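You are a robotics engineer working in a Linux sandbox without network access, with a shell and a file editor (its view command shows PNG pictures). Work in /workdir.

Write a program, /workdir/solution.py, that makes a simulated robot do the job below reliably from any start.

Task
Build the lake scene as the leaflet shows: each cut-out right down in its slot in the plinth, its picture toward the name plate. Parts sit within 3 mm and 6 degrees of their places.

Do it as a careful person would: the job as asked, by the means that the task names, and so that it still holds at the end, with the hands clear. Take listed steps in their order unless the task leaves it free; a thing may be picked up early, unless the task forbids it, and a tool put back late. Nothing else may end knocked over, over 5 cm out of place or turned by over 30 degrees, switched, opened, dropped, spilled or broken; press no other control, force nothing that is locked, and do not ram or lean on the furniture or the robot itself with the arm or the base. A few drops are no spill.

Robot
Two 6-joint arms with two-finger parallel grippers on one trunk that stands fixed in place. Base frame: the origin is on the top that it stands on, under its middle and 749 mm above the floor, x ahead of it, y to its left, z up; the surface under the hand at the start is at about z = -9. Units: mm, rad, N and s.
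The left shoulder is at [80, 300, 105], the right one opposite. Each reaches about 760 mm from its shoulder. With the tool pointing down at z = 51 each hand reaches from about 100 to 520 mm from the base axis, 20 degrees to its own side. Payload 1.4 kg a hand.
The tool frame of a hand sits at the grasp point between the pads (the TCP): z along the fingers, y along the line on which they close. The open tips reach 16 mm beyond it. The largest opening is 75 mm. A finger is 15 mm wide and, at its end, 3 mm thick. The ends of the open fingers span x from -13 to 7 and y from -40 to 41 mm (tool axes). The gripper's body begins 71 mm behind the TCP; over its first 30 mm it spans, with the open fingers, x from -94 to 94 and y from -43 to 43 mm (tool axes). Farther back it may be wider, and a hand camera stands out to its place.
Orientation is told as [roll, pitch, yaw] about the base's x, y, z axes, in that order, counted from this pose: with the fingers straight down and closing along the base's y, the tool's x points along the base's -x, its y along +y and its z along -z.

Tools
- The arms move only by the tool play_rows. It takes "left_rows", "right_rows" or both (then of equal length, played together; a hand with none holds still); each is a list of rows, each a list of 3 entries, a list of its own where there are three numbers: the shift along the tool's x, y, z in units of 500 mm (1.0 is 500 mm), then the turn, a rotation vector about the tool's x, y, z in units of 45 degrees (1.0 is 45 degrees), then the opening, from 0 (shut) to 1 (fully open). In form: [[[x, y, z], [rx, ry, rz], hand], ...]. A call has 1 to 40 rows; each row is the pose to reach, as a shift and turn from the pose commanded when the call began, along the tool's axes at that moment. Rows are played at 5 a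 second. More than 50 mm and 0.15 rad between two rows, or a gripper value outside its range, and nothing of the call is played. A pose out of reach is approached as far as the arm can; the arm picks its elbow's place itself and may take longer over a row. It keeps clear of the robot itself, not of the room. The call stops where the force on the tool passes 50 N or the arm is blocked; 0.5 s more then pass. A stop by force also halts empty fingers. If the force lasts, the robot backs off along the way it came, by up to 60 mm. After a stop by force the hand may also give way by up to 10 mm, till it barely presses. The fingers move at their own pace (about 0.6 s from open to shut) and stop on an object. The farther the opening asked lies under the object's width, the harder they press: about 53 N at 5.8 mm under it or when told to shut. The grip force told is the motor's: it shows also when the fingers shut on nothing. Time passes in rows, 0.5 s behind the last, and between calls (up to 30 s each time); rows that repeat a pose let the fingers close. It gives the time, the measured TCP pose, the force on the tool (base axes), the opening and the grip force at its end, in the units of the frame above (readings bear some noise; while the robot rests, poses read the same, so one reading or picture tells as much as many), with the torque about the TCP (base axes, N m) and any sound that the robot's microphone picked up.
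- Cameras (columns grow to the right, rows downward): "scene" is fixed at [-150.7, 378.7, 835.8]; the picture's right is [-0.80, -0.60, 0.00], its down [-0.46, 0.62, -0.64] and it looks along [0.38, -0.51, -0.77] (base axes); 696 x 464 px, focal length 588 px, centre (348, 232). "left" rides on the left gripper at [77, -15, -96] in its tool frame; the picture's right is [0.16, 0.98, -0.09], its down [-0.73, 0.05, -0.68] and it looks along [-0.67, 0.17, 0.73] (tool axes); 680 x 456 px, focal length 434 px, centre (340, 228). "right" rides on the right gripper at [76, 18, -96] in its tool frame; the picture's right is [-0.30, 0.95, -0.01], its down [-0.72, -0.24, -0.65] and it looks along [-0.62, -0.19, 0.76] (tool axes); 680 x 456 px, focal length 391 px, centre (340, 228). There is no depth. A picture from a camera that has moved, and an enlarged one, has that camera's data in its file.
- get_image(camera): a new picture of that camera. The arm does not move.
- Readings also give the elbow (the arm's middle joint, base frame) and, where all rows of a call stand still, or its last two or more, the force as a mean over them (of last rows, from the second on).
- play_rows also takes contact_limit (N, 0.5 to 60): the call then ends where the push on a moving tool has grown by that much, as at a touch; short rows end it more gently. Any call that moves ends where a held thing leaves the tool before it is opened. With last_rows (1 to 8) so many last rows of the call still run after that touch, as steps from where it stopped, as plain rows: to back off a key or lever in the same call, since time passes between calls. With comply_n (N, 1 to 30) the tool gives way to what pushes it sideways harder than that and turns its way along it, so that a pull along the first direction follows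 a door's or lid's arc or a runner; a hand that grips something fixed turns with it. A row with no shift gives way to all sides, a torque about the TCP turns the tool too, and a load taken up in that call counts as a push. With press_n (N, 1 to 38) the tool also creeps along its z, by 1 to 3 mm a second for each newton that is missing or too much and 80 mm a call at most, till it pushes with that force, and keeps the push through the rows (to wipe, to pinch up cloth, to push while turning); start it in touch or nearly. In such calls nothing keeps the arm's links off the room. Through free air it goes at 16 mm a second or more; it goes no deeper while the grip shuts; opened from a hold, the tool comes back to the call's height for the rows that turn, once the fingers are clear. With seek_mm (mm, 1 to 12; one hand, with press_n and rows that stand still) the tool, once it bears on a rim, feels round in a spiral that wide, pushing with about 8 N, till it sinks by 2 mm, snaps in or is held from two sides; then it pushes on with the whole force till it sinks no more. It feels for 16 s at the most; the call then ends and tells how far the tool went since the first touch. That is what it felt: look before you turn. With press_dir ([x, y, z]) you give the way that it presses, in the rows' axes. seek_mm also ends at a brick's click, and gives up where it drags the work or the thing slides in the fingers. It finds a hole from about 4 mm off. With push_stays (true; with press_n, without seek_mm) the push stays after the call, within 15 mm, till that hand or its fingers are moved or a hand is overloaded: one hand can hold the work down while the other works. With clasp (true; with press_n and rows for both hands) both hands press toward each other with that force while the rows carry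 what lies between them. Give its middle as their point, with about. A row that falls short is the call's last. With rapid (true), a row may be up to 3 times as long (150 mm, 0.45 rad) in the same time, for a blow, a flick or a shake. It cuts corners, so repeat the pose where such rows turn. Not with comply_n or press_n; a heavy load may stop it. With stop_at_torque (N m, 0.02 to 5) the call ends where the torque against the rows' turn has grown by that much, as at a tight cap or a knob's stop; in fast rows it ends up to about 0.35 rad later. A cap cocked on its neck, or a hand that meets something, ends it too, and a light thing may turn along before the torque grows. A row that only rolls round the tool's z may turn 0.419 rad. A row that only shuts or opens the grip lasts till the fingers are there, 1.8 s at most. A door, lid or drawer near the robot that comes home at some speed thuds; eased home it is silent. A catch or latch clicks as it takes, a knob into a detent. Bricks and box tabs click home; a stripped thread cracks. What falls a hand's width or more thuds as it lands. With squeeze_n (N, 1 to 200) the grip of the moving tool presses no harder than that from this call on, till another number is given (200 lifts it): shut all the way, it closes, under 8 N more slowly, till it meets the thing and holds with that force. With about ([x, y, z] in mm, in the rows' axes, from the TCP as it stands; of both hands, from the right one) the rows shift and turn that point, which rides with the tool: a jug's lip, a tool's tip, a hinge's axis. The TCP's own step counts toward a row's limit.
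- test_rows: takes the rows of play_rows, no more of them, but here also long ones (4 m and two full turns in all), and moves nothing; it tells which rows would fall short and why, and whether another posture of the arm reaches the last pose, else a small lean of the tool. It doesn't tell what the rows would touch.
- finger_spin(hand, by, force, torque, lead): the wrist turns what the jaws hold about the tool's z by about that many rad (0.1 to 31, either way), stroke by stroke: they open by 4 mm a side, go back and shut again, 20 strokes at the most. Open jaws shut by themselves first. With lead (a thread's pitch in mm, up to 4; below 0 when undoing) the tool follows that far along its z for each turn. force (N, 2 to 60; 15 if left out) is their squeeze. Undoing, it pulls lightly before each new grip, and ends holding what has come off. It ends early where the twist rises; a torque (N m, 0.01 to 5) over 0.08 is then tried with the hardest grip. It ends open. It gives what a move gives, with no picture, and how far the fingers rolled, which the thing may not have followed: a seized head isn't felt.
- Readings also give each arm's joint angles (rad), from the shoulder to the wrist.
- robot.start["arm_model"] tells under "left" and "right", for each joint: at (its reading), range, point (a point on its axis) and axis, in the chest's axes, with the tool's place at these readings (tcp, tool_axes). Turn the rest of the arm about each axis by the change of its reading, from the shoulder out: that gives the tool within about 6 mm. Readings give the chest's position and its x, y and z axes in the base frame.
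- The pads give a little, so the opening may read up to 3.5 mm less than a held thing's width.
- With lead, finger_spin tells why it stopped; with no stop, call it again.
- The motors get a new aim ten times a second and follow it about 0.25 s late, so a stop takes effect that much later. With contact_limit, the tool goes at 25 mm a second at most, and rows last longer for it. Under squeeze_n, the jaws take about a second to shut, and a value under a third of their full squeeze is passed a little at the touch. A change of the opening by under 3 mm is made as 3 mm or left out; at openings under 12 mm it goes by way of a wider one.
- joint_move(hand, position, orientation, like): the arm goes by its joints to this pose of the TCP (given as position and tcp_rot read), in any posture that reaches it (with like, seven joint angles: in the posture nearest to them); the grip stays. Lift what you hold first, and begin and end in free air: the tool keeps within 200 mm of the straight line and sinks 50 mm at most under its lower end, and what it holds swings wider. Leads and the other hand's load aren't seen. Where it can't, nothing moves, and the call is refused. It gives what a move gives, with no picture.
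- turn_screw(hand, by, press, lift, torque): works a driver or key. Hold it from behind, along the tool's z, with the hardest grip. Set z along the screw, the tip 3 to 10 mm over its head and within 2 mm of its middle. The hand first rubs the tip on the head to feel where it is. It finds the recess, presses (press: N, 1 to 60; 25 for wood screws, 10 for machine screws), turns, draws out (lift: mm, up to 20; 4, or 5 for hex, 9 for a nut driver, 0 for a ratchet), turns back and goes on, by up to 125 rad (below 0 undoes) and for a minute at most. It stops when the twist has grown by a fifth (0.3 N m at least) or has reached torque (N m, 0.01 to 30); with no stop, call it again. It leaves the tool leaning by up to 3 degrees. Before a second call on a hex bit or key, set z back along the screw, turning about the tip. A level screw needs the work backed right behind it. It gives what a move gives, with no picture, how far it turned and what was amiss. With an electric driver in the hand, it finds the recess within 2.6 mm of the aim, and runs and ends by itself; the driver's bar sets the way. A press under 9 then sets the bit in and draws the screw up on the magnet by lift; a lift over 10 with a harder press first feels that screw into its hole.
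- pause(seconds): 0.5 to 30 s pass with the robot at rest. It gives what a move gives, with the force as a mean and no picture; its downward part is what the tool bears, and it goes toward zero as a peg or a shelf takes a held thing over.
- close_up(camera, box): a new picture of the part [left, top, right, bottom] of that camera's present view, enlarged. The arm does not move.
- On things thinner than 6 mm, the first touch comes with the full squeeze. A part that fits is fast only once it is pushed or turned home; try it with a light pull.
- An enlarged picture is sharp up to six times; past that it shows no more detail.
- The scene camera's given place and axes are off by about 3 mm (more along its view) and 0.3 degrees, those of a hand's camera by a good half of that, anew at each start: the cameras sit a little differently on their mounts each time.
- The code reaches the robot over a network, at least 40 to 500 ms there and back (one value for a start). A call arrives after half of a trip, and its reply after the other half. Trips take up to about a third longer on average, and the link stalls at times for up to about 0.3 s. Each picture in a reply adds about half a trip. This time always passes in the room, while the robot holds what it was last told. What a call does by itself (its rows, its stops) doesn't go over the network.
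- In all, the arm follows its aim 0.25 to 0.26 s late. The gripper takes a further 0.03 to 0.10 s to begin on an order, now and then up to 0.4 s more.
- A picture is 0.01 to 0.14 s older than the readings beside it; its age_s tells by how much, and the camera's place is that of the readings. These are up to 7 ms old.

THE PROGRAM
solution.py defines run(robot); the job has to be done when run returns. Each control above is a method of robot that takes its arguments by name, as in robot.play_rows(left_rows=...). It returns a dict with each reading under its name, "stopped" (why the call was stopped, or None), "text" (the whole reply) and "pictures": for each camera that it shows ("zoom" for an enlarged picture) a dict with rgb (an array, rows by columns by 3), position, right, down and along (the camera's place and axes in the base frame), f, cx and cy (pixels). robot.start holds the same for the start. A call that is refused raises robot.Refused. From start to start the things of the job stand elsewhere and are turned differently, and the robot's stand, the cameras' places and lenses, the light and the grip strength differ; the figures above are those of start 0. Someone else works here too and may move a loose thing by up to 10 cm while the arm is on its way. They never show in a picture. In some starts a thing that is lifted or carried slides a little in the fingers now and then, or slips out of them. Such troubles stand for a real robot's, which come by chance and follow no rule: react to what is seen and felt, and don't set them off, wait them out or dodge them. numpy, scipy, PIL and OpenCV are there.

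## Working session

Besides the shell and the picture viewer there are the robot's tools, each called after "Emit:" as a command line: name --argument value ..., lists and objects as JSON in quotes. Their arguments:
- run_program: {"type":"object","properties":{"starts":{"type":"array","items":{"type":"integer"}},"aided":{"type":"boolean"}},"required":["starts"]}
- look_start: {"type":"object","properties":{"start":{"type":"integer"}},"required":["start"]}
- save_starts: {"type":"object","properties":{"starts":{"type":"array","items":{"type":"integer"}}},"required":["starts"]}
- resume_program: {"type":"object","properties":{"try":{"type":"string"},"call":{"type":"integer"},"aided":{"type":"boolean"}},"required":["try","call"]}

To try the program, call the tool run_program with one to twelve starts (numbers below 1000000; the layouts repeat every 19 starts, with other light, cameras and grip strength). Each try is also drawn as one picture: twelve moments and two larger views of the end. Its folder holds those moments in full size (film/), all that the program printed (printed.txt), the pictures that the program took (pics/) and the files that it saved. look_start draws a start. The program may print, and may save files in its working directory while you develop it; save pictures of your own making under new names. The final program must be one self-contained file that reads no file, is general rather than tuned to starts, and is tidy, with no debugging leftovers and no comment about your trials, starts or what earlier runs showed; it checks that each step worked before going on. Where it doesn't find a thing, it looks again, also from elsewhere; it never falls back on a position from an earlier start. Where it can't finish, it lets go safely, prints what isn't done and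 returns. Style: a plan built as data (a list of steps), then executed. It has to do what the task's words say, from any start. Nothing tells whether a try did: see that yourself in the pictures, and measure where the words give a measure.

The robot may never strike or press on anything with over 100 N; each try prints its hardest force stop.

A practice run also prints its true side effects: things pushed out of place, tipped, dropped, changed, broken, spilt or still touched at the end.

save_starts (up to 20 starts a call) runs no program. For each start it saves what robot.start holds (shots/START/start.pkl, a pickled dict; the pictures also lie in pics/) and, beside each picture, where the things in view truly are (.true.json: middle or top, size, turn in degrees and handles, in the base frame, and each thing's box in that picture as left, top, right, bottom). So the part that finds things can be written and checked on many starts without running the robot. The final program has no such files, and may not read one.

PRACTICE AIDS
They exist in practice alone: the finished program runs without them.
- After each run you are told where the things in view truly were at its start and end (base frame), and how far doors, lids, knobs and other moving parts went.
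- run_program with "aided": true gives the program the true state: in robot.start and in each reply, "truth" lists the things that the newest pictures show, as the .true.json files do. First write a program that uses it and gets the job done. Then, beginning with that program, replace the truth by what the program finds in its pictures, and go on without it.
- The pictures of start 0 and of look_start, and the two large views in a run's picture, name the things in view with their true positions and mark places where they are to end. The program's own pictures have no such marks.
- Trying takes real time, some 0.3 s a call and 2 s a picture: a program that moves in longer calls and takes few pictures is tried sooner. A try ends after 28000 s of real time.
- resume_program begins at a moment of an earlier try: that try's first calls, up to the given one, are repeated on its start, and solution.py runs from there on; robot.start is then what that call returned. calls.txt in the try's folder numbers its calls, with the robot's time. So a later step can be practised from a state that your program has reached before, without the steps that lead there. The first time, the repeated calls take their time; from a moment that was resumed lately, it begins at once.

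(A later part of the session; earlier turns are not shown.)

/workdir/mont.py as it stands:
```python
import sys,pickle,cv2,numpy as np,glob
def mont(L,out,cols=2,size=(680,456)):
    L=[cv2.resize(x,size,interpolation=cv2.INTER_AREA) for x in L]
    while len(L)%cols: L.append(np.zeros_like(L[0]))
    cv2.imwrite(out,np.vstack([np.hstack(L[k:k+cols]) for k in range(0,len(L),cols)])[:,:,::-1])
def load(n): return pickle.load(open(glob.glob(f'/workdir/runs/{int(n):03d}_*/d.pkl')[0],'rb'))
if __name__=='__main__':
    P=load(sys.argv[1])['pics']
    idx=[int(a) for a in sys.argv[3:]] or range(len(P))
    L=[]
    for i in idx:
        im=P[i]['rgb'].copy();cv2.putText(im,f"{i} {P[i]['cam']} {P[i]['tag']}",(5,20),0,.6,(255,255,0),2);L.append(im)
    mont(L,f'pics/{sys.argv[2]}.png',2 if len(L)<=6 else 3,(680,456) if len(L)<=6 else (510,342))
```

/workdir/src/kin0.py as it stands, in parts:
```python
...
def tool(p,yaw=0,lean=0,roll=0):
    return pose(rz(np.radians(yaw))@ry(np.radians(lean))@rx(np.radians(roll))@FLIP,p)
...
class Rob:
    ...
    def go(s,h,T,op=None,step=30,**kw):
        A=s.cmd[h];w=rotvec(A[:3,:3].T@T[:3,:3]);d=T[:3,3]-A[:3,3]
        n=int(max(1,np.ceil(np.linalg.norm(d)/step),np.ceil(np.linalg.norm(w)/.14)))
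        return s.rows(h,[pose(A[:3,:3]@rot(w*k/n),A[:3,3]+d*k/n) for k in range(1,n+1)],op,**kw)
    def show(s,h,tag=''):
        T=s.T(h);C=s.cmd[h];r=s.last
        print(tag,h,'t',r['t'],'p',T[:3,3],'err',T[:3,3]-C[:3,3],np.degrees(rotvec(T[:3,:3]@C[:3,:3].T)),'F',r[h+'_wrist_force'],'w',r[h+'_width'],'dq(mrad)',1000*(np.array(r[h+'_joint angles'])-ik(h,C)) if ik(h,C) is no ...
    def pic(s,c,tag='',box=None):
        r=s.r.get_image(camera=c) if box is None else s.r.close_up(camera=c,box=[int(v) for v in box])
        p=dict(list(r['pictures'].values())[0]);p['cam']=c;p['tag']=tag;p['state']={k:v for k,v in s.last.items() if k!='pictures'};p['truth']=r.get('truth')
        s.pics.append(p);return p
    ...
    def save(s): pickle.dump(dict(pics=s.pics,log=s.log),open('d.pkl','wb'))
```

Emit:
run_program --starts '[4,13,6,7]' --aided true

```text
start 4: the program ran to its end; ended at 134 s after 101 calls; force stops 0; side effects: none; picture: runs/006_start4/film.png
truly, at the start (base frame, mm): slotted plinth middle [240.0, -26.0, 20.0], turned -50.0 degrees; sky cut-out middle [336.0, -291.0, 75.0], turned -97.0 degrees; mountain cut-out middle [287.0, -285.0, 59.0], turned 83.0 degrees; hill cut-out middle [390.0, 175.0, 42.0], turned 83.0 degrees; maple cut-out middle [338.0, 133.0, 63.0], turned -97.0 degrees; pine cut-out middle [348.0, 230.0, 58.0], turned 84.0 degrees; lake cut-out middle [294.0, 186.0, 28.0], turned 83.0 degrees; swan cut-out middle [252.0, 238.0, 36.0], turned -97.0 degrees; reed cut-out middle [234.0, -329.0, 37.0], turned 83.0 degrees; tent cut-out middle [242.0, 147.0, 32.0], turned 83.0 degrees; brush pot middle [564.0, 357.0, 45.0], turned -95.0 degrees; lake scene work board middle [291.0, -50.0, 9.0], turned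 -97.0 degrees; lake scene leaflet middle [558.0, 2.0, 136.0], turned -103.0 degrees
truly, at the end (base frame, mm): slotted plinth middle [240.0, -26.0, 20.0], turned -50.0 degrees; sky cut-out middle [331.0, -291.0, 75.0], turned -97.0 degrees; mountain cut-out middle [287.0, -285.0, 59.0], turned 83.0 degrees; hill cut-out middle [390.0, 175.0, 42.0], turned 83.0 degrees; maple cut-out middle [338.0, 133.0, 63.0], turned -97.0 degrees; pine cut-out middle [348.0, 230.0, 58.0], turned 84.0 degrees; lake cut-out middle [294.0, 186.0, 28.0], turned 83.0 degrees; swan cut-out middle [252.0, 238.0, 36.0], turned -97.0 degrees; reed cut-out middle [234.0, -329.0, 37.0], turned 83.0 degrees; tent cut-out middle [242.0, 147.0, 32.0], turned 83.0 degrees
 0.02 -0.1 ] F [2.3, 1.8, 3.1] w 9.0 dq(mrad) [ 2.84 -2.3   0.    6.01 -3.03  0.09  3.59]
 right t 79.2 p [329.5 -79.7 199.8] err [-0.5  0.3 -0.2] [ 0.07  0.21 -0.15] F [-0.1, -0.2, -0.9] w 9.0 dq(mrad) [ 0.32  0.84  0.   -3.31  2.13 -3.93  4.14]
 right t 83.2 p [329.6 -79.9 199. ] err [-0.4  0.1 -1. ] [-0.12 -0.19  0.31] F [0.1, 0.6, 0.6] w 9.0 dq(mrad) [ 2.84 -2.3   0.    9.01 -6.03  0.09 -4.41]
 right t 87.2 p [329.5 -79.4 199.9] err [-0.5  0.6 -0.1] [-0.17  0.05  0.34] F [0.9, 0.6, -2.0] w 9.0 dq(mrad) [ 3.12  4.47  0.   -2.95  3.19 -0.63 -3.39]
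reanchor [ 192.8 -223.3  168.6] [ 180. -226.  170.]
 right t 92.2 p [ 192.8 -223.3  168.6] err [0. 0. 0.] [0. 0. 0.] F [2.2, -0.7, 0.9] w 30.5 dq(mrad) [-1.16  2.06  0.   -0.82 -0.04  0.04 -0.16]
 right t 95.8 p [ 239.4 -246.4  164.8] err [-0.6 -0.4 -0.2] [ 0.    0.11 -0.33] F [0.8, 1.2, 1.0] w 30.5 dq(mrad) [-2.   -0.36  0.    1.99  1.78  0.2   1.8 ]
 right t 97.9 p [ 240.2 -126.3  164.7] err [ 0.2 -0.3 -0.3] [-0.    0.29  0.01] F [-2.1, -3.7, -2.8] w 30.5 dq(mrad) [-2.81  2.14  0.   -1.24  1.51 -3.8  -3.02]
 right t 99.9 p [239.7 -46.6 120.5] err [-0.3 -0.6  0.5] [-0.11  0.29  0.01] F [-1.8, -3.9, -2.4] w 30.5 dq(mrad) [-2.57  1.22  0.   -3.27  5.46 -3.8  -1.77]
 right t 102.6 p [240.  -27.  119.6] err [ 0.  -1.  -0.4] [-0.15 -0.18 -0.31] F [2.5, 4.6, 2.3] w 30.5 dq(mrad) [ 0.65 -2.1   0.    4.59 -2.08  3.2   5.11]
 right t 105.7 p [220.2 -36.7  80. ] err [ 0.2 -0.7  0. ] [-0.14 -0.25 -0.13] F [2.7, 4.3, 1.0] w 30.5 dq(mrad) [ 1.41 -1.72  0.    3.47 -1.34  5.2   2.61]
 right t 108.5 p [190.9 -25.8 164.1] err [ 0.9  0.2 -0.9] [-0.11 -0.17 -0.11] F [1.2, 3.2, 1.4] w 30.5 dq(mrad) [ 0.25  1.63  0.   -0.03 -2.2   3.2   0.25]
 right t 110.7 p [239.6 -25.9 100.4] err [-0.4  0.1  0.4] [-0.15 -0.18  0.12] F [0.0, 0.7, 2.5] w 30.5 dq(mrad) [ 4.34  0.44  0.   -1.65  1.62  3.2   0.21]
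 right t 112.9 p [290.3 -26.8 129.9] err [ 0.3 -0.8 -0.1] [-0.17 -0.17 -0.29] F [-3.4, -2.8, -2.4] w 30.5 dq(mrad) [-0.22 -2.68  0.    4.44 -1.35  5.2   5.78]
 right t 115.3 p [ 179.8 -145.   170.2] err [-0.2  1.   0.2] [-0.17 -0.29 -0.29] F [2.9, 1.2, 2.3] w 30.5 dq(mrad) [ 7.34  0.51  0.   -2.53  0.43  5.2  14.34]
 right t 118.3 p [ 238.5 -246.   165.5] err [-1.5  0.   0.5] [-0.22 -0.08 -0.02] F [0.4, 0.1, 0.0] w 30.5 dq(mrad) [ 3.71 -4.8   0.    2.17  4.04  3.2   5.98]
park right t 133.7 p [ 107.3 -539.   330.6] err [-2.7  1.   0.6] [ 0.15  0.09 -0.02] F [1.1, 1.4, -3.1] w 0.0 dq(mrad) [-18.09  -0.38   0.    -3.37   7.34 -16.95 -11.34]

start 13: the program ran to its end; ended at 133 s after 102 calls; force stops 0; side effects: none; picture: runs/006_start13/film.png
truly, at the start (base frame, mm): slotted plinth middle [268.0, -57.0, 18.0], turned -104.0 degrees; sky cut-out middle [339.0, -310.0, 69.0], turned -96.0 degrees; mountain cut-out middle [380.0, 128.0, 54.0], turned 84.0 degrees; hill cut-out middle [292.0, -306.0, 38.0], turned 84.0 degrees; maple cut-out middle [332.0, 87.0, 58.0], turned -96.0 degrees; pine cut-out middle [340.0, 179.0, 54.0], turned 84.0 degrees; lake cut-out middle [291.0, 137.0, 26.0], turned 84.0 degrees; swan cut-out middle [250.0, 184.0, 33.0], turned -96.0 degrees; reed cut-out middle [243.0, -348.0, 33.0], turned 84.0 degrees; tent cut-out middle [242.0, 99.0, 29.0], turned 84.0 degrees; lake scene work board middle [292.0, -84.0, 8.0], turned -96.0 degrees; lake scene leaflet middle [573.0, -5.0, 129.0], turned -110.0 degrees
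truly, at the end (base frame, mm): slotted plinth middle [268.0, -57.0, 18.0], turned -104.0 degrees; sky cut-out middle [339.0, -310.0, 69.0], turned -96.0 degrees; mountain cut-out middle [380.0, 128.0, 54.0], turned 84.0 degrees; hill cut-out middle [292.0, -306.0, 38.0], turned 84.0 degrees; maple cut-out middle [332.0, 87.0, 58.0], turned -96.0 degrees; pine cut-out middle [340.0, 179.0, 54.0], turned 84.0 degrees; lake cut-out middle [291.0, 137.0, 26.0], turned 84.0 degrees; swan cut-out middle [250.0, 184.0, 33.0], turned -96.0 degrees; reed cut-out middle [243.0, -348.0, 33.0], turned 84.0 degrees; tent cut-out middle [242.0, 99.0, 29.0], turned 84.0 degrees
 err [-2.2  1.2 -1.4] [ 0.17  0.23 -0.12] F [-2.1, -1.2, -1.7] w 9.5 dq(mrad) [ 4.9  -4.86  0.   11.12 -5.2  -2.66  8.39]
 right t 78.6 p [329.8 -80.2 199. ] err [-0.2 -0.2 -1. ] [-0.03  0.44 -0.24] F [1.3, 1.9, 1.9] w 9.5 dq(mrad) [-2.13  5.14  0.   -3.13  4.33 -5.83  2.32]
 right t 82.6 p [329.1 -79.3 200.3] err [-0.9  0.7  0.3] [-0.18 -0.21  0.2 ] F [2.1, 1.5, 2.2] w 9.5 dq(mrad) [ 4.9  -1.86  0.    1.12 -0.2   5.34  1.39]
 right t 86.6 p [328.9 -80.9 199.5] err [-1.1 -0.9 -0.5] [-0.16 -0.07  0.2 ] F [4.1, 1.9, 1.4] w 9.5 dq(mrad) [ 0.77 -4.32  0.    5.75 -1.52  0.95 -4.74]
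 right t 91.6 p [ 208.8 -257.3  169.4] err [ 0.8 -0.3 -0.6] [ 0.11 -0.23  0.11] F [1.4, 0.0, -0.3] w 30.1 dq(mrad) [-2.21 -1.56  0.    2.6  -4.63  0.2  -4.21]
 right t 95.2 p [ 267.8 -276.9  164.8] err [-0.2  0.1 -0.2] [ 0.    0.11 -0.22] F [-0.4, 0.8, -1.5] w 30.1 dq(mrad) [-1.06  1.96  0.   -0.93  1.38 -1.8   1.74]
 right t 97.2 p [ 265.8 -155.6  163.9] err [-2.2  1.4 -1.1] [0.29 0.52 0.01] F [-2.6, -2.8, -2.3] w 30.1 dq(mrad) [  2.45  -1.35   0.     4.71  -0.95 -10.8    2.25]
 right t 99.2 p [266.6 -74.8 119. ] err [-1.4  2.2 -1. ] [0.17 0.57 0.13] F [-1.1, -2.1, -2.2] w 30.1 dq(mrad) [  1.84   4.4    0.    -3.21   0.22 -10.8    0.64]
 right t 101.8 p [266.6 -57.7 120. ] err [-1.4 -0.7  0. ] [-0.06  0.2  -0.2 ] F [2.6, 3.1, 1.4] w 30.1 dq(mrad) [ 1.97 -3.28  0.    4.08  2.6  -1.8   5.43]
 right t 105.0 p [247.4 -67.6  79.7] err [-0.6 -0.6 -0.3] [-0.1   0.06  0.1 ] F [-2.7, -3.4, -1.6] w 30.1 dq(mrad) [ 1.23 -1.68  0.    3.8  -0.71  0.2  -0.57]
 right t 107.8 p [218.  -56.7 163.9] err [ 0.   0.3 -1.1] [-0.23  0.23  0.29] F [-2.9, -2.3, -2.2] w 30.1 dq(mrad) [ 0.97  5.88  0.   -0.36 -0.11  0.2  -4.03]
 right t 110.0 p [267.7 -57.1  99.6] err [-0.3 -0.1 -0.4] [-0.11 -0.13  0.41] F [-0.8, -0.1, 2.8] w 30.1 dq(mrad) [ 3.97  0.29  0.    1.62 -1.5   3.2  -5.16]
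 right t 112.2 p [317.4 -55.7 128.9] err [-0.6  1.3 -1.1] [-0.23 -0.29 -0.12] F [-5.0, -4.2, -2.4] w 30.1 dq(mrad) [ 6.6  -0.3   0.    3.34 -4.64  5.2   8.6 ]
 right t 114.6 p [ 206.3 -177.2  169.4] err [-1.7 -0.2 -0.6] [-0.29 -0.29 -0.12] F [2.0, 2.1, 2.1] w 30.1 dq(mrad) [ 8.48 -7.9   0.    6.96 -1.65  7.2   9.48]
 right t 117.7 p [ 267.2 -277.3  165.4] err [-0.8 -0.3  0.4] [-0.07 -0.15  0.1 ] F [1.6, 0.2, 0.9] w 30.1 dq(mrad) [ 0.47 -5.82  0.    3.05  0.17  2.2  -1.26]
park right t 133.3 p [ 109.6 -539.   327.9] err [-0.4  1.  -2.1] [0.25 0.21 0.18] F [-1.8, -0.7, 1.7] w 0.0 dq(mrad) [-0.09 -2.38  0.    6.63  1.34 -2.95 -4.34]

start 6: the program ran to its end; ended at 103 s after 103 calls; force stops 0; side effects: none; picture: runs/006_start6/film.png
truly, at the start (base frame, mm): slotted plinth middle [323.0, 46.0, 21.0], turned -104.0 degrees; sky cut-out middle [368.0, -184.0, 73.0], turned -96.0 degrees; mountain cut-out middle [320.0, -178.0, 58.0], turned 84.0 degrees; hill cut-out middle [415.0, 261.0, 42.0], turned 84.0 degrees; maple cut-out middle [367.0, 220.0, 62.0], turned -96.0 degrees; pine cut-out middle [375.0, 314.0, 58.0], turned 84.0 degrees; lake cut-out middle [324.0, 271.0, 29.0], turned 84.0 degrees; boat cut-out middle [234.0, -126.0, 47.0], turned 84.0 degrees; swan cut-out middle [283.0, 320.0, 37.0], turned -96.0 degrees; reed cut-out middle [269.0, -221.0, 37.0], turned 84.0 degrees; tent cut-out middle [274.0, 234.0, 32.0], turned 84.0 degrees; lake scene leaflet middle [597.0, 114.0, 137.0], turned -100.0 degrees; mat cleaner bottle middle [277.0, 525.0, 69.0], turned 154.0 degrees; lake scene work board middle [322.0, 46.0, 11.0], turned -96.0 degrees; gold mist bottle middle [153.0, 500.0, 69.0], turned 153.0 degrees
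truly, at the end (base frame, mm): slotted plinth middle [323.0, 46.0, 21.0], turned -104.0 degrees; sky cut-out middle [368.0, -184.0, 73.0], turned -96.0 degrees; mountain cut-out middle [320.0, -178.0, 58.0], turned 84.0 degrees; hill cut-out middle [415.0, 261.0, 42.0], turned 84.0 degrees; maple cut-out middle [367.0, 220.0, 62.0], turned -96.0 degrees; pine cut-out middle [375.0, 314.0, 58.0], turned 84.0 degrees; lake cut-out middle [324.0, 271.0, 29.0], turned 84.0 degrees; boat cut-out middle [234.0, -126.0, 47.0], turned 84.0 degrees; swan cut-out middle [283.0, 320.0, 37.0], turned -96.0 degrees; reed cut-out middle [269.0, -221.0, 37.0], turned 84.0 degrees; tent cut-out middle [274.0, 234.0, 32.0], turned 84.0 degrees; mat cleaner bottle middle [277.0, 525.0, 69.0], turned 154.0 degrees
0.  -81.6 199.6] err [ 0.  -1.6 -0.4] [-0.22  0.34 -0.17] F [1.4, 1.9, 2.1] w 10.5 dq(mrad) [-5.42 -0.9   0.   -0.8   6.72 -3.57 -0.09]
 right t 64.8 p [331.1 -79.5 200.3] err [1.1 0.5 0.3] [-0.14 -0.02 -0.07] F [1.5, 1.8, 1.7] w 10.5 dq(mrad) [ 0.75  7.66  0.   -7.28  2.71  4.13  0.75]
 right t 67.9 p [329.9 -80.8 199.8] err [-0.1 -0.8 -0.2] [-0.18 -0.05  0.43] F [1.0, 1.1, 1.0] w 10.5 dq(mrad) [ -2.41   2.21   0.    -2.46   1.55  -2.59 -10.01]
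 right t 71.4 p [ 261.7 -153.5  169.1] err [-1.3  0.5 -0.9] [ 0.17  0.11 -0.  ] F [-0.2, -0.7, -0.4] w 29.6 dq(mrad) [ 0.33 -4.06  0.    8.23 -5.76 -3.8   0.33]
 right t 74.4 p [ 323.4 -173.1  165.4] err [0.4 0.9 0.4] [-0.17  0.06 -0.27] F [-3.9, -2.0, -2.1] w 29.6 dq(mrad) [ 1.9   7.14  0.   -8.68  5.95  2.2   6.7 ]
reanchor [ 324.  -102.   164.5] [323. -54. 165.]
 right t 75.6 p [ 324.  -102.   164.5] err [0. 0. 0.] [0. 0. 0.] F [-2.8, -2.5, -1.1] w 29.6 dq(mrad) [-0.2  -0.74  0.   -0.68  0.72 -1.34 -1.23]
reanchor [322.   -8.7 128. ] [323.  26. 120.]
 right t 77.1 p [322.   -8.7 128. ] err [0. 0. 0.] [0. 0. 0.] F [-3.4, -4.6, -2.1] w 29.6 dq(mrad) [-0.86 -0.58  0.    0.15 -1.25 -0.69  1.13]
 right t 79.1 p [323.4  41.7 119.8] err [ 0.4 -4.3 -0.2] [ 0.14 -0.27 -0.6 ] F [-2.9, -6.2, -1.5] w 29.6 dq(mrad) [ -5.37 -25.06   0.    42.24 -22.77   2.2    5.09]
 right t 81.7 p [302.5  33.7  81.6] err [-0.5 -2.3  1.6] [-0.35  0.07 -0.13] F [5.7, 8.7, 3.0] w 29.6 dq(mrad) [-1.5  -5.75  0.    5.14  6.01  2.2  -0.31]
reanchor [295.2  37.5 102.8] [273.  46. 165.]
 right t 83.0 p [295.2  37.5 102.8] err [0. 0. 0.] [0. 0. 0.] F [-3.8, -6.5, -2.9] w 29.6 dq(mrad) [-0.3  -0.21  0.    0.42 -0.23 -0.65  1.7 ]
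 right t 85.9 p [321.1  44.5  99.7] err [-1.9 -1.5 -0.3] [-0.11 -0.13  0.01] F [4.9, 6.5, 3.2] w 29.6 dq(mrad) [  2.65 -12.44   0.    21.61  -8.77   3.2    2.52]
reanchor [334.9  43.7 108.5] [373.  46. 130.]
 right t 87.0 p [334.9  43.7 108.5] err [0. 0. 0.] [0. 0. 0.] F [-7.7, -6.8, -3.6] w 29.6 dq(mrad) [ 0.01 -0.87  0.    0.71 -0.21 -0.81  0.03]
 right t 88.8 p [265.8 -76.1 169.1] err [ 2.8 -2.1 -0.9] [-0.    0.11  0.11] F [1.7, 3.1, 1.9] w 29.6 dq(mrad) [ -9.83   3.1    0.     1.    -1.69   0.2  -10.83]
 right t 91.2 p [ 324.2 -176.3  163.6] err [ 1.2 -2.3 -1.4] [-0.08  0.22  0.39] F [4.2, 0.9, 1.9] w 29.6 dq(mrad) [ -7.2    5.97   0.    -0.01  -1.56   0.2  -13.93]
park right t 103.3 p [ 112.1 -543.7  328.5] err [ 2.1 -3.7 -1.5] [0.24 0.28 0.6 ] F [0.6, 1.3, -3.3] w 0.0 dq(mrad) [ 4.91 13.62  0.   -1.37 -6.66 -0.95 -6.34]

start 7: the program ran to its end; ended at 106 s after 99 calls; force stops 0; side effects: none; picture: runs/006_start7/film.png
truly, at the start (base frame, mm): slotted plinth middle [293.0, -176.0, 14.0], turned 174.0 degrees; sky cut-out middle [337.0, -376.0, 68.0], turned -95.0 degrees; mountain cut-out middle [374.0, 82.0, 52.0], turned -95.0 degrees; hill cut-out middle [288.0, -372.0, 35.0], turned -95.0 degrees; maple cut-out middle [325.0, 39.0, 56.0], turned -95.0 degrees; pine cut-out middle [332.0, 135.0, 52.0], turned 85.0 degrees; lake cut-out middle [281.0, 90.0, 23.0], turned 85.0 degrees; boat cut-out middle [198.0, -320.0, 40.0], turned 85.0 degrees; swan cut-out middle [238.0, 139.0, 30.0], turned -95.0 degrees; reed cut-out middle [237.0, -417.0, 31.0], turned 85.0 degrees; tent cut-out middle [230.0, 50.0, 26.0], turned 85.0 degrees; lake scene work board middle [284.0, -141.0, 4.0], turned -95.0 degrees; lake scene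 leaflet middle [566.0, -114.0, 125.0], turned -91.0 degrees
truly, at the end (base frame, mm): slotted plinth middle [293.0, -176.0, 14.0], turned 174.0 degrees; sky cut-out middle [337.0, -376.0, 68.0], turned -95.0 degrees; mountain cut-out middle [374.0, 82.0, 52.0], turned -95.0 degrees; hill cut-out middle [288.0, -372.0, 35.0], turned -95.0 degrees; maple cut-out middle [325.0, 39.0, 56.0], turned -95.0 degrees; pine cut-out middle [332.0, 135.0, 52.0], turned 85.0 degrees; boat cut-out middle [198.0, -320.0, 40.0], turned 85.0 degrees; reed cut-out middle [237.0, -417.0, 31.0], turned 85.0 degrees; label middle [18.0, -810.0, 67.0], turned -95.0 degrees; label feeder middle [66.0, -815.0, 29.0], turned -95.0 degrees
chor [ 323.8 -108.5  189.2] [330. -80. 200.]
 right t 59.7 p [ 323.8 -108.5  189.2] err [0. 0. 0.] [0. 0. 0.] F [-2.4, -2.8, -3.6] w 9.4 dq(mrad) [-0.5   1.19  0.   -1.27  0.56  0.41  0.4 ]
reanchor [ 324.8 -106.6  188.3] [330. -80. 200.]
 right t 61.1 p [ 324.8 -106.6  188.3] err [0. 0. 0.] [0. 0. 0.] F [1.0, 1.5, 0.7] w 9.4 dq(mrad) [ 0.38 -1.17  0.    0.81  0.12  0.35  0.7 ]
reanchor [328.3 -99.3 194.4] [330. -80. 200.]
 right t 63.5 p [328.3 -99.3 194.4] err [0. 0. 0.] [0. 0. 0.] F [0.8, 1.0, -0.5] w 9.4 dq(mrad) [ 0.11  2.11  0.   -2.27  1.01  0.29  2.47]
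 right t 68.8 p [ 230.9 -377.7  170.2] err [-2.1 -1.7  0.2] [-0.52  0.   -0.52] F [1.6, -0.3, 0.6] w 29.6 dq(mrad) [-5.26 -8.04  0.    5.97 -0.52  9.2   1.74]
 right t 72.1 p [ 290.9 -396.4  165.7] err [-2.1 -0.4  0.7] [-0.29  0.   -0.5 ] F [-1.4, 1.1, -1.2] w 29.6 dq(mrad) [ 1.17 -5.46  0.    2.21  1.65  5.2   9.97]
 right t 73.9 p [ 291.4 -277.2  164.5] err [-1.6 -1.2 -0.5] [0.23 0.11 0.01] F [-1.7, -1.5, -2.4] w 29.6 dq(mrad) [-5.35 -4.59  0.    5.61 -0.61 -3.8  -5.56]
 right t 75.6 p [ 291.3 -195.2  119.3] err [-1.7  0.8 -0.7] [0.29 0.34 0.01] F [-2.4, -2.0, 0.6] w 29.6 dq(mrad) [ 0.8  -2.9   0.    3.73  0.58 -6.8   0.59]
 right t 78.0 p [ 291.7 -176.   119.7] err [-1.3  0.  -0.3] [-0.1   0.24 -0.31] F [-0.2, 0.0, -1.4] w 29.6 dq(mrad) [ 1.14  1.09  0.    0.06  2.25 -1.8   6.6 ]
 right t 80.9 p [ 272.2 -186.2   81.2] err [-0.8 -0.2  1.2] [-0.09  0.19  0.1 ] F [-0.6, -0.3, 1.6] w 29.6 dq(mrad) [ 1.39 -2.01  0.   -1.85  7.27  0.2  -2.41]
 right t 83.4 p [ 241.7 -176.4  164.9] err [-1.3 -0.4 -0.1] [-0.11 -0.    0.17] F [-2.2, -1.9, -2.8] w 29.6 dq(mrad) [ 3.22 -3.72  0.    5.2   0.93  2.2  -0.78]
 right t 85.4 p [ 290.3 -178.1  100.5] err [-2.7 -2.1  0.5] [-0.15 -0.18  0.01] F [1.6, 2.4, 1.3] w 29.6 dq(mrad) [ -0.27 -13.18   0.    11.61  -0.02   3.2   -2.4 ]
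 right t 87.3 p [ 342.8 -176.7  130.2] err [-0.2 -0.7  0.2] [-0.   -0.52 -0.4 ] F [-5.1, -1.7, -2.0] w 29.6 dq(mrad) [-1.35 -9.34  0.   10.26 -8.5   3.2   5.65]
 right t 89.5 p [ 232.6 -297.4  170.9] err [-0.4 -1.4  0.9] [-0.29  0.   -0.29] F [-2.3, -0.1, -3.0] w 29.6 dq(mrad) [-2.42 -1.03  0.   -0.41  2.84  7.2   2.58]
 right t 92.3 p [ 291.2 -397.3  166.1] err [-1.8 -1.3  1.1] [-0.17  0.12  0.1 ] F [-3.0, 2.5, -2.4] w 29.6 dq(mrad) [-4.08 -2.02  0.   -2.92  5.34  5.2  -5.81]
park right t 106.4 p [ 107.6 -538.2  331.1] err [-2.4  1.8  1.1] [-0.03  0.16  0.07] F [-0.5, 0.7, -0.2] w 0.0 dq(mrad) [-13.09  -4.38   0.    -5.37   8.34  -9.95  -9.34]
```

```bash
cd /workdir; ls runs; grep -h -e reanch -e STOP runs/00[6-9]*/printed.txt | cut -c1-200; python3 -c "
from mont import *
for n in (6,7): print([(i,p['tag']) for i,p in enumerate(load(n)['pics']) if p['tag'] not in ('cal','fing')])"
```

```text
002_start10
003_start10
004_start10
005_start5
006_start13
006_start4
006_start6
006_start7
reanchor [230.6 -55.1 126. ] [218. -57. 165.]
reanchor [295.6 -57.4 116.5] [318. -57. 130.]
reanchor [108.8 539.5 343.9] [110. 540. 330.]
reanchor [189.8  94.9 163.1] [180.  94. 170.]
reanchor [ 192.8 -223.3  168.6] [ 180. -226.  170.]
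reanchor [249.4 159.7 165.7] [263. 166. 170.]
reanchor [ 324.  -102.   164.5] [323. -54. 165.]
reanchor [322.   -8.7 128. ] [323.  26. 120.]
reanchor [295.2  37.5 102.8] [273.  46. 165.]
reanchor [334.9  43.7 108.5] [373.  46. 130.]
reanchor [231.4  23.5 166.9] [293.  44. 165.]
reanchor [236.7  17.1 165.1] [293. -76. 165.]
reanchor [241.3   1.1 158.9] [ 293. -156.  120.]
reanchor [242.   -3.3 157.1] [ 293. -176.  120.]
reanchor [246.1 -26.  144.7] [ 273. -166.   80.]
reanchor [245.4 -29.9 143.5] [ 243. -176.  165.]
reanchor [250.  -45.8 137.3] [ 293. -176.  100.]
reanchor [253.4 -50.9 134.7] [ 343. -176.  130.]
reanchor [251.6 -51.3 135.2] [233. -56. 170.]
reanchor [ 323.9 -109.6  191.1] [330. -80. 200.]
reanchor [ 323.8 -108.5  189.2] [330. -80. 200.]
reanchor [ 324.8 -106.6  188.3] [330. -80. 200.]
reanchor [328.3 -99.3 194.4] [330. -80. 200.]
[(0, 'all'), (1, 'sky'), (2, 'mountain'), (3, 'hill'), (4, 'maple'), (5, 'boat'), (6, 'reed'), (22, 'grip'), (23, 'grip'), (24, 'grip'), (25, 'grip'), (26, 'grip'), (27, 'grip'), (28, 'grip'), (29, 'grip')]Traceback (most recent call last):
  File "<string>", line 3, in <module>
    for n in (6,7): print([(i,p['tag']) for i,p in enumerate(load(n)['pics']) if p['tag'] not in ('cal','fing')])
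                                                             ~~~~^^^
  File "/workdir/mont.py", line 6, in load
    def load(n): return pickle.load(open(glob.glob(f'/workdir/runs/{int(n):03d}_*/d.pkl')[0],'rb'))
                                         ~~~~~~~~~~~~~~~~~~~~~~~~~~~~~~~~~~~~~~~~~~~~~~~~^^^
IndexError: list index out of range
```

```bash
cd /workdir; sed -i "s|def load(n): .*|def load(n):\n    a=str(n).split('_'); return pickle.load(open(glob.glob(f'/workdir/runs/{int(a[0]):03d}_'+('start'+a[1] if len(a)>1 else '*')+'/d.pkl')[0],'rb'))|" mont.py; python3 -c "
from mont import *
for n in ('6_4','6_13','6_6','6_7'): print([(i,p['tag']) for i,p in enumerate(load(n)['pics']) if p['tag'] not in ('cal','fing')])
P=load('6_13')['pics'];mont([p['rgb'] for p in P if p['tag']=='grip' ][:4]+[p['rgb'] for p in P if p['tag']=='grip' ][6:],'pics/a.png')
mont([p['rgb'] for p in P[:12]],'pics/b.png',3,(510,342))
"
```

```text
[(0, 'all'), (1, 'sky'), (2, 'mountain'), (3, 'hill'), (4, 'pine'), (5, 'lake'), (6, 'swan'), (7, 'reed'), (8, 'tent'), (24, 'grip'), (25, 'grip'), (26, 'grip'), (27, 'grip'), (28, 'grip'), (29, 'grip'), (30, 'grip'), (31, 'grip')]
[(0, 'all'), (1, 'sky'), (2, 'mountain'), (3, 'hill'), (4, 'maple'), (5, 'pine'), (6, 'lake'), (7, 'swan'), (8, 'reed'), (9, 'tent'), (25, 'grip'), (26, 'grip'), (27, 'grip'), (28, 'grip'), (29, 'grip'), (30, 'grip'), (31, 'grip'), (32, 'grip')]
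[(0, 'all'), (1, 'sky'), (2, 'mountain'), (3, 'hill'), (4, 'maple'), (5, 'pine'), (6, 'lake'), (7, 'boat'), (8, 'swan'), (9, 'reed'), (10, 'tent'), (26, 'grip'), (27, 'grip'), (28, 'grip'), (29, 'grip'), (30, 'grip'), (31, 'grip'), (32, 'grip'), (33, 'grip')]
[(0, 'all'), (1, 'sky'), (2, 'mountain'), (3, 'hill'), (4, 'maple'), (5, 'boat'), (6, 'reed'), (22, 'grip'), (23, 'grip'), (24, 'grip'), (25, 'grip'), (26, 'grip'), (27, 'grip'), (28, 'grip'), (29, 'grip')]
```

View /workdir/pics/a.png

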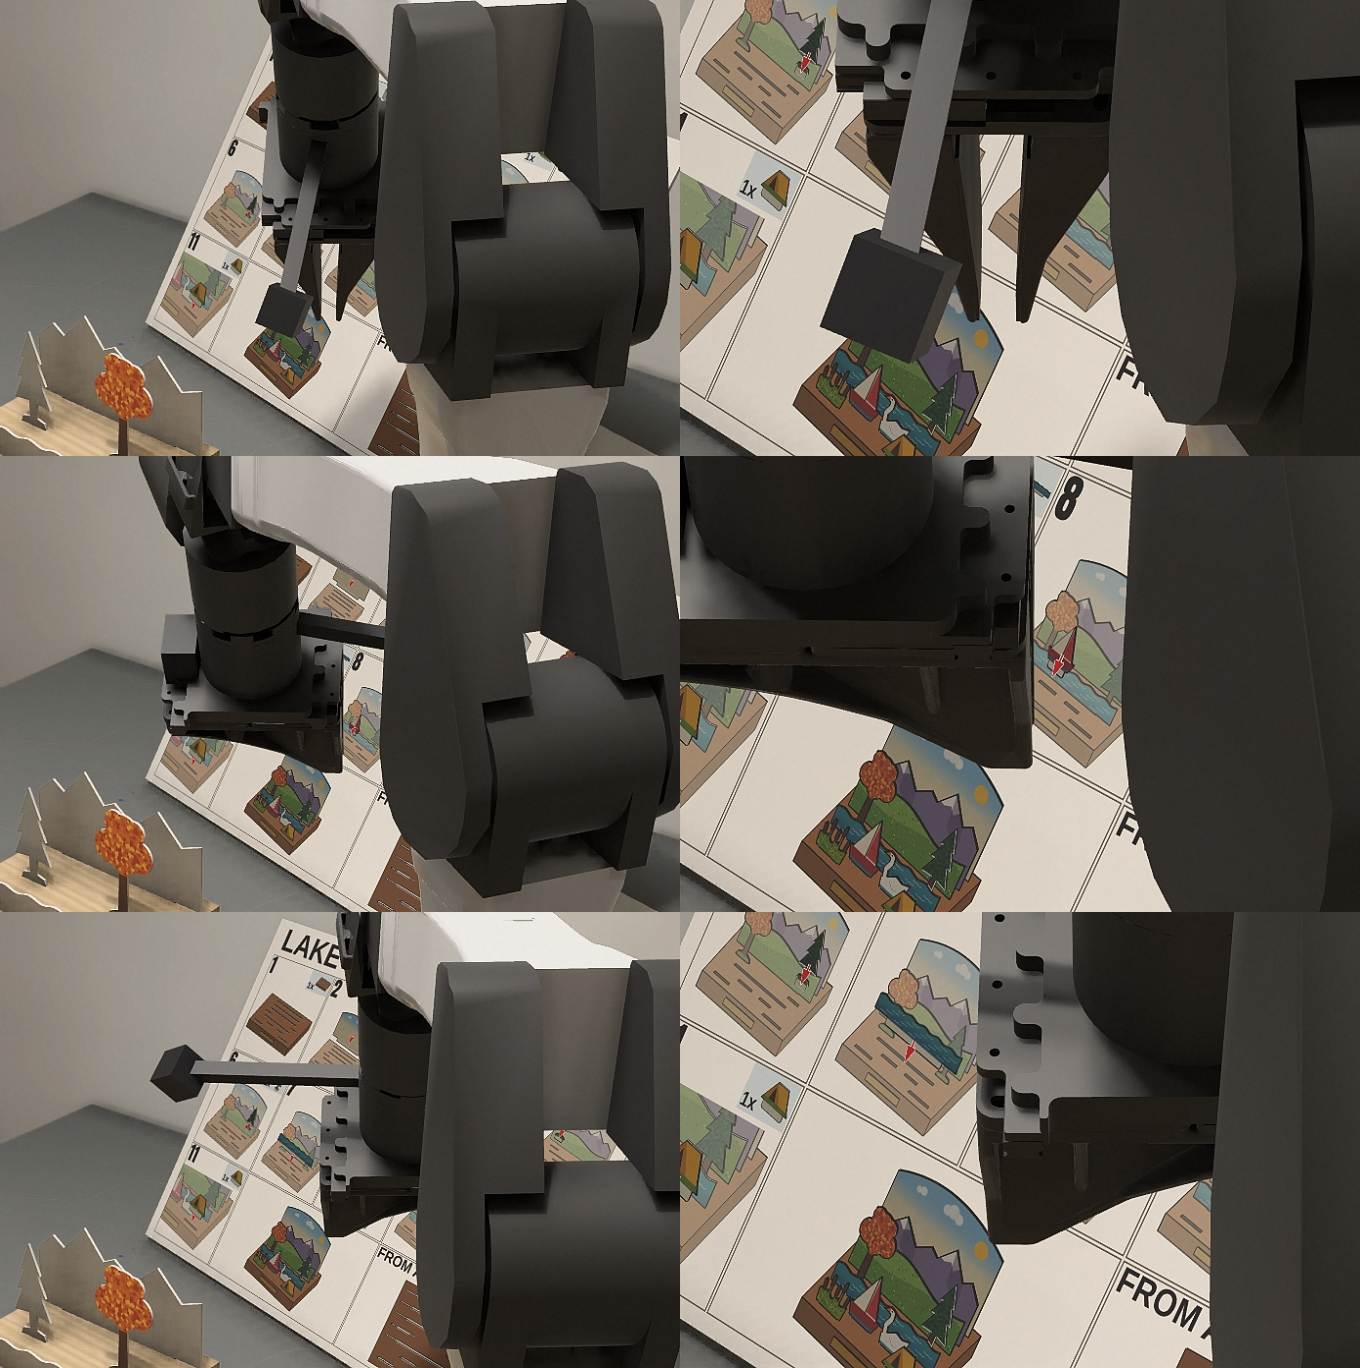

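View /workdir/pics/b.png

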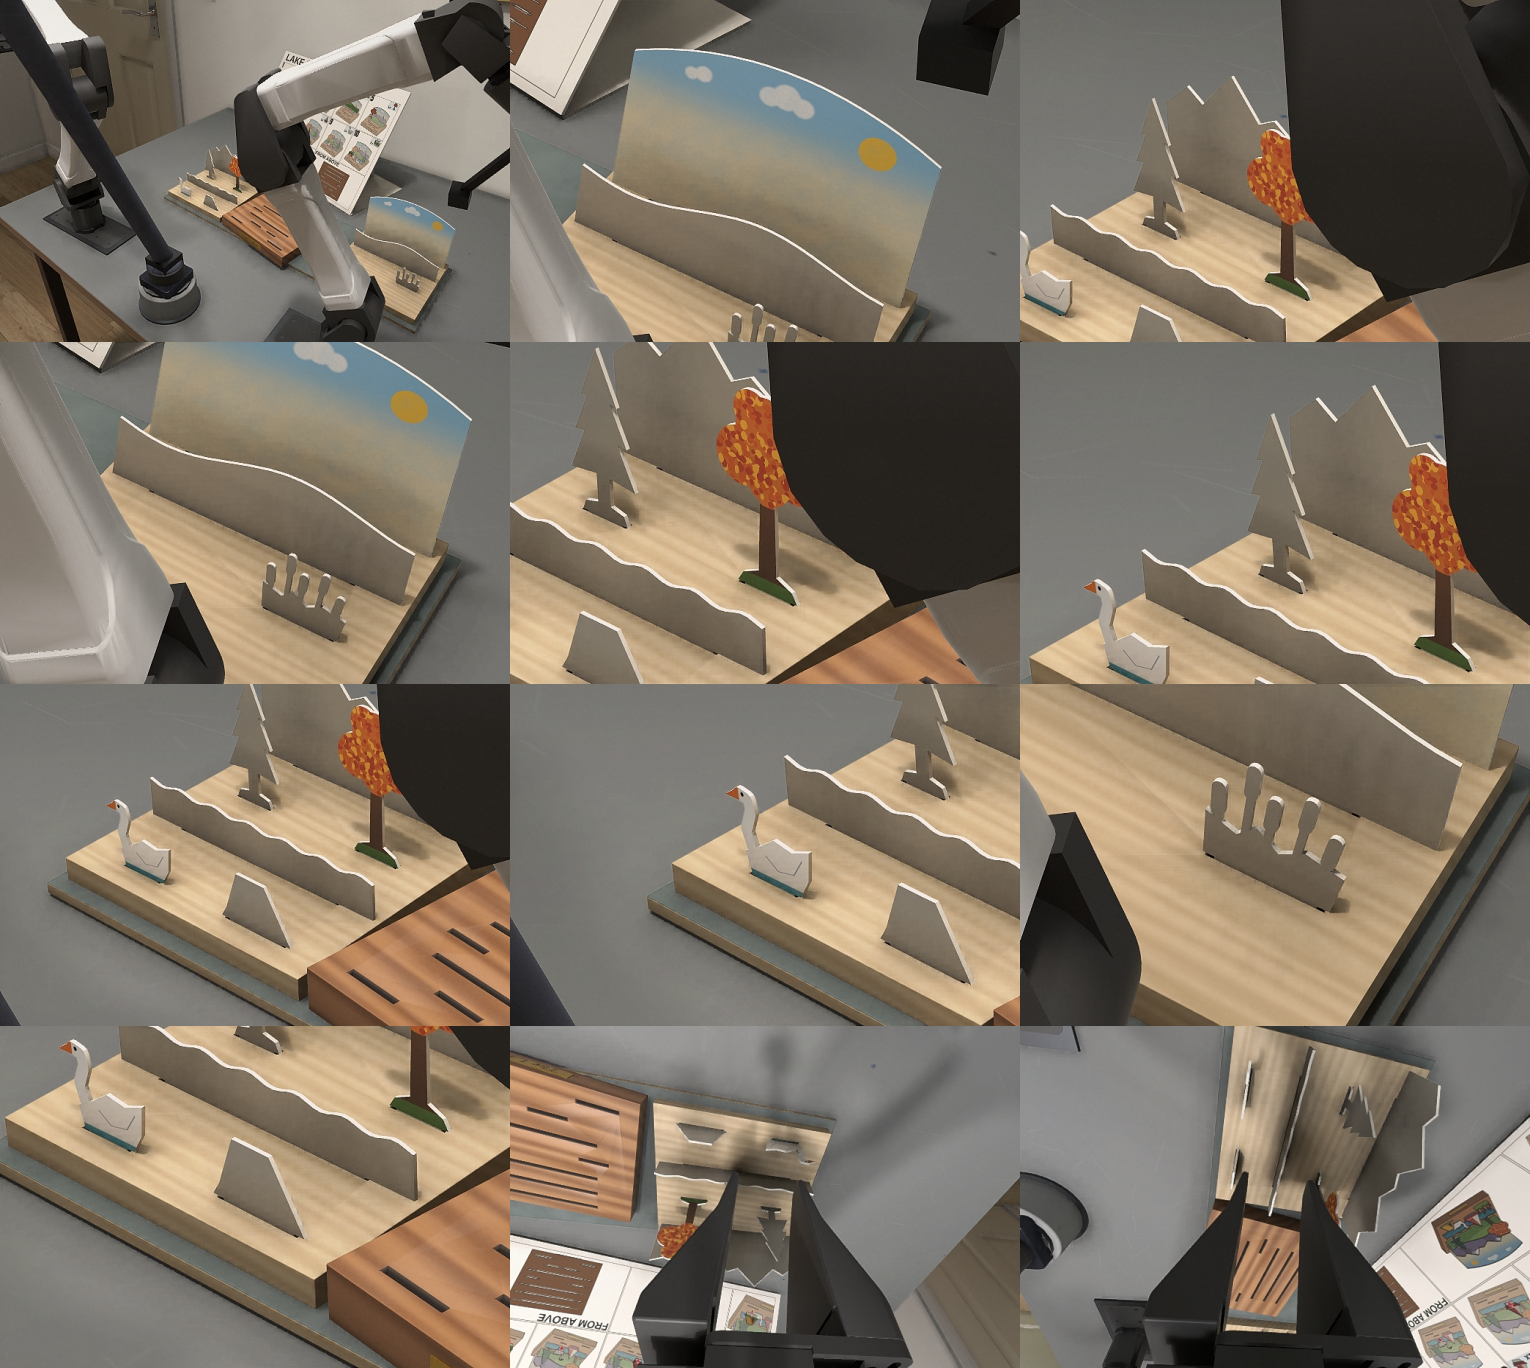

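```bash
cd /workdir; cat > src/e4.py <<'E'
def run(robot):
    R=Rob(robot);R.scene=robot.start['pictures']['scene']
    R.go('left',tool([280,300,170]));R.go('right',tool([280,-300,175]))
    R.go('left',tool([280,300,230],0,-40));R.go('left',tool([260,150,250],-60,-62));R.show('left')
    R.go('right',tool([300,-100,165],40),op=6)
    for yaw in (30,120,-60):
        R.go('right',tool([350,-60,140],yaw),op=6);R.show('right');p=R.pic('left','g')
        d=np.array([350,-60,175])-p['position'];z=d@p['along'];u=340+p['f']*d@p['right']/z;v=228+p['f']*d@p['down']/z
        print(u,v);v=np.clip(v,100,350)
        R.pic('left','gz',[u-150,v-100,u+150,v+100])
    R.go('right',tool([300,-100,165],40),op=75);R.go('right',tool([280,-300,175]))
    R.go('left',tool([280,300,230],0,-40));R.go('left',tool([280,300,170]))
    tr={x['name'].split()[0]:x for x in robot.start['truth'] if 'cut' in x['name']}
    for h,y in (('left',150),('right',-320)):
        for dy in(-45,45):
            R.go(h,tool([210,y+dy,170],0,0));R.go(h,tool([200,y+dy,110],0,0));R.show(h);R.pic(h,'face');R.pic(h,'face',[170,0,510,228]);R.pic(h,'face',[170,120,510,348])
            R.go(h,tool([210,y+dy,170],0,0))
        R.go(h,tool([300,y,165],0,-15));R.show(h);R.pic(h,'face');R.pic(h,'face',[130,0,550,280]);
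    R.save()
E
cat src/kin0.py src/e4.py > solution.py
```

```text
(no output)
```

Emit:
run_program --starts '[5]' --aided true

```text
start 5: the program ran to its end; ended at 48 s after 48 calls; force stops 0; side effects: none; picture: runs/007_start5/film.png
truly, at the start (base frame, mm): slotted plinth middle [271.0, -109.0, 17.0], turned 171.0 degrees; sky cut-out middle [368.0, -327.0, 72.0], turned -95.0 degrees; mountain cut-out middle [410.0, 140.0, 56.0], turned -95.0 degrees; hill cut-out middle [319.0, -323.0, 39.0], turned -95.0 degrees; maple cut-out middle [359.0, 96.0, 60.0], turned -95.0 degrees; pine cut-out middle [366.0, 193.0, 55.0], turned 85.0 degrees; lake cut-out middle [314.0, 149.0, 26.0], turned 85.0 degrees; boat cut-out middle [228.0, -269.0, 44.0], turned 85.0 degrees; swan cut-out middle [271.0, 199.0, 34.0], turned -95.0 degrees; reed cut-out middle [266.0, -368.0, 34.0], turned 85.0 degrees; tent cut-out middle [262.0, 108.0, 29.0], turned 85.0 degrees; lake scene work board middle [316.0, -87.0, 6.0], turned -95.0 degrees; lake scene leaflet middle [586.0, -81.0, 136.0], turned -100.0 degrees
truly, at the end (base frame, mm): slotted plinth middle [265.0, -109.0, 17.0], turned 170.0 degrees; sky cut-out middle [354.0, -328.0, 72.0], turned -96.0 degrees; mountain cut-out middle [408.0, 138.0, 56.0], turned -96.0 degrees; hill cut-out middle [310.0, -323.0, 39.0], turned -96.0 degrees; maple cut-out middle [357.0, 95.0, 60.0], turned -96.0 degrees; pine cut-out middle [365.0, 192.0, 55.0], turned 84.0 degrees; lake cut-out middle [313.0, 148.0, 26.0], turned 84.0 degrees; boat cut-out middle [220.0, -269.0, 44.0], turned 84.0 degrees; swan cut-out middle [270.0, 199.0, 34.0], turned -96.0 degrees; reed cut-out middle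 [257.0, -368.0, 34.0], turned 84.0 degrees; tent cut-out middle [260.0, 108.0, 29.0], turned 84.0 degrees; lake scene work board middle [311.0, -88.0, 6.0], turned -96.0 degrees; lake scene leaflet middle [586.0, -81.0, 136.0], turned -100.0 degrees
 left t 7.1 p [259.9 151.7 249.8] err [-0.1  1.7 -0.2] [0.08 0.33 0.36] F [0.3, -0.1, 2.7] w 75.0 dq(mrad) [-8.36  0.21  0.   -3.62  7.7  -2.65 -0.91]
reanchor [340.2 -68.2 141.2] [350. -60. 140.]
 right t 10.5 p [340.2 -68.2 141.2] err [0. 0. 0.] [0. 0. 0.] F [-4.0, -3.0, -2.5] w 5.9 dq(mrad) [-0.89  0.7   0.   -0.91  1.91  0.12  0.12]
273.38839274328757 77.80904590728943
 right t 13.8 p [349.2 -59.7 140.7] err [-0.8  0.3  0.7] [-0.35  0.39 -0.71] F [0.1, -0.3, -1.4] w 5.9 dq(mrad) [  0.85  12.2    0.   -20.39  16.6    0.2   14.25]
273.4280168005804 77.77917773689435
 right t 15.8 p [349.4 -59.4 140.2] err [-0.6  0.6  0.2] [ -0.23  -0.36 144.62] F [-3.2, -2.3, -1.3] w 5.9 dq(mrad) [  195.94   170.21     0.    -253.8     78.       2.2  -2328.26]
273.4280168005804 77.77917773689435
reanchor [377.  -58.1 147.5] [ 300. -100.  165.]
 left t 29.5 p [197.4 104.4 111.3] err [-2.6 -0.6  1.3] [-0.11  0.29  0.  ] F [3.0, -1.4, 1.5] w 75.0 dq(mrad) [ 5.86 -4.    0.    1.1   5.3  -4.8   5.86]
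 left t 33.8 p [199.9 195.4 112.9] err [-0.1  0.4  2.9] [-0.    0.23 -0.  ] F [2.5, -0.9, 0.6] w 75.0 dq(mrad) [ -1.33   0.61   0.   -12.08  14.88  -1.8   -0.33]
 left t 37.1 p [298.  151.2 164.4] err [-2.   1.2 -0.6] [-0.11  0.39  0.2 ] F [-3.5, 2.7, -4.4] w 75.0 dq(mrad) [-2.43 -3.32  0.    7.64  3.4  -5.59  1.04]
 right t 40.1 p [ 200.6 -366.3  109.8] err [ 0.6 -1.3 -0.2] [-0.11  0.11 -0.23] F [1.4, 1.0, 2.0] w 74.7 dq(mrad) [-4.59  5.8   0.   -2.28 -2.12  2.2  -0.59]
 right t 44.5 p [ 198.1 -275.2  108.9] err [-1.9 -0.2 -1.1] [ 0.23 -0.    0.  ] F [2.9, -0.2, 1.6] w 74.7 dq(mrad) [-1.97 -6.28  0.    8.09 -2.41 -3.8  -1.97]
 right t 47.8 p [ 300.1 -320.   163.6] err [ 0.1  0.  -1.4] [ 0.11  0.22 -0.26] F [-2.5, 0.5, -2.9] w 74.7 dq(mrad) [-2.71  1.65  0.    3.01 -3.31 -1.26  1.47]
```

```bash
cd /workdir; python3 mont.py 7 a 0 1 2 3 4 5;python3 mont.py 7 b 7 8 10 11 12 13 15 16 18 19 20 21
```

```text
(no output)
```

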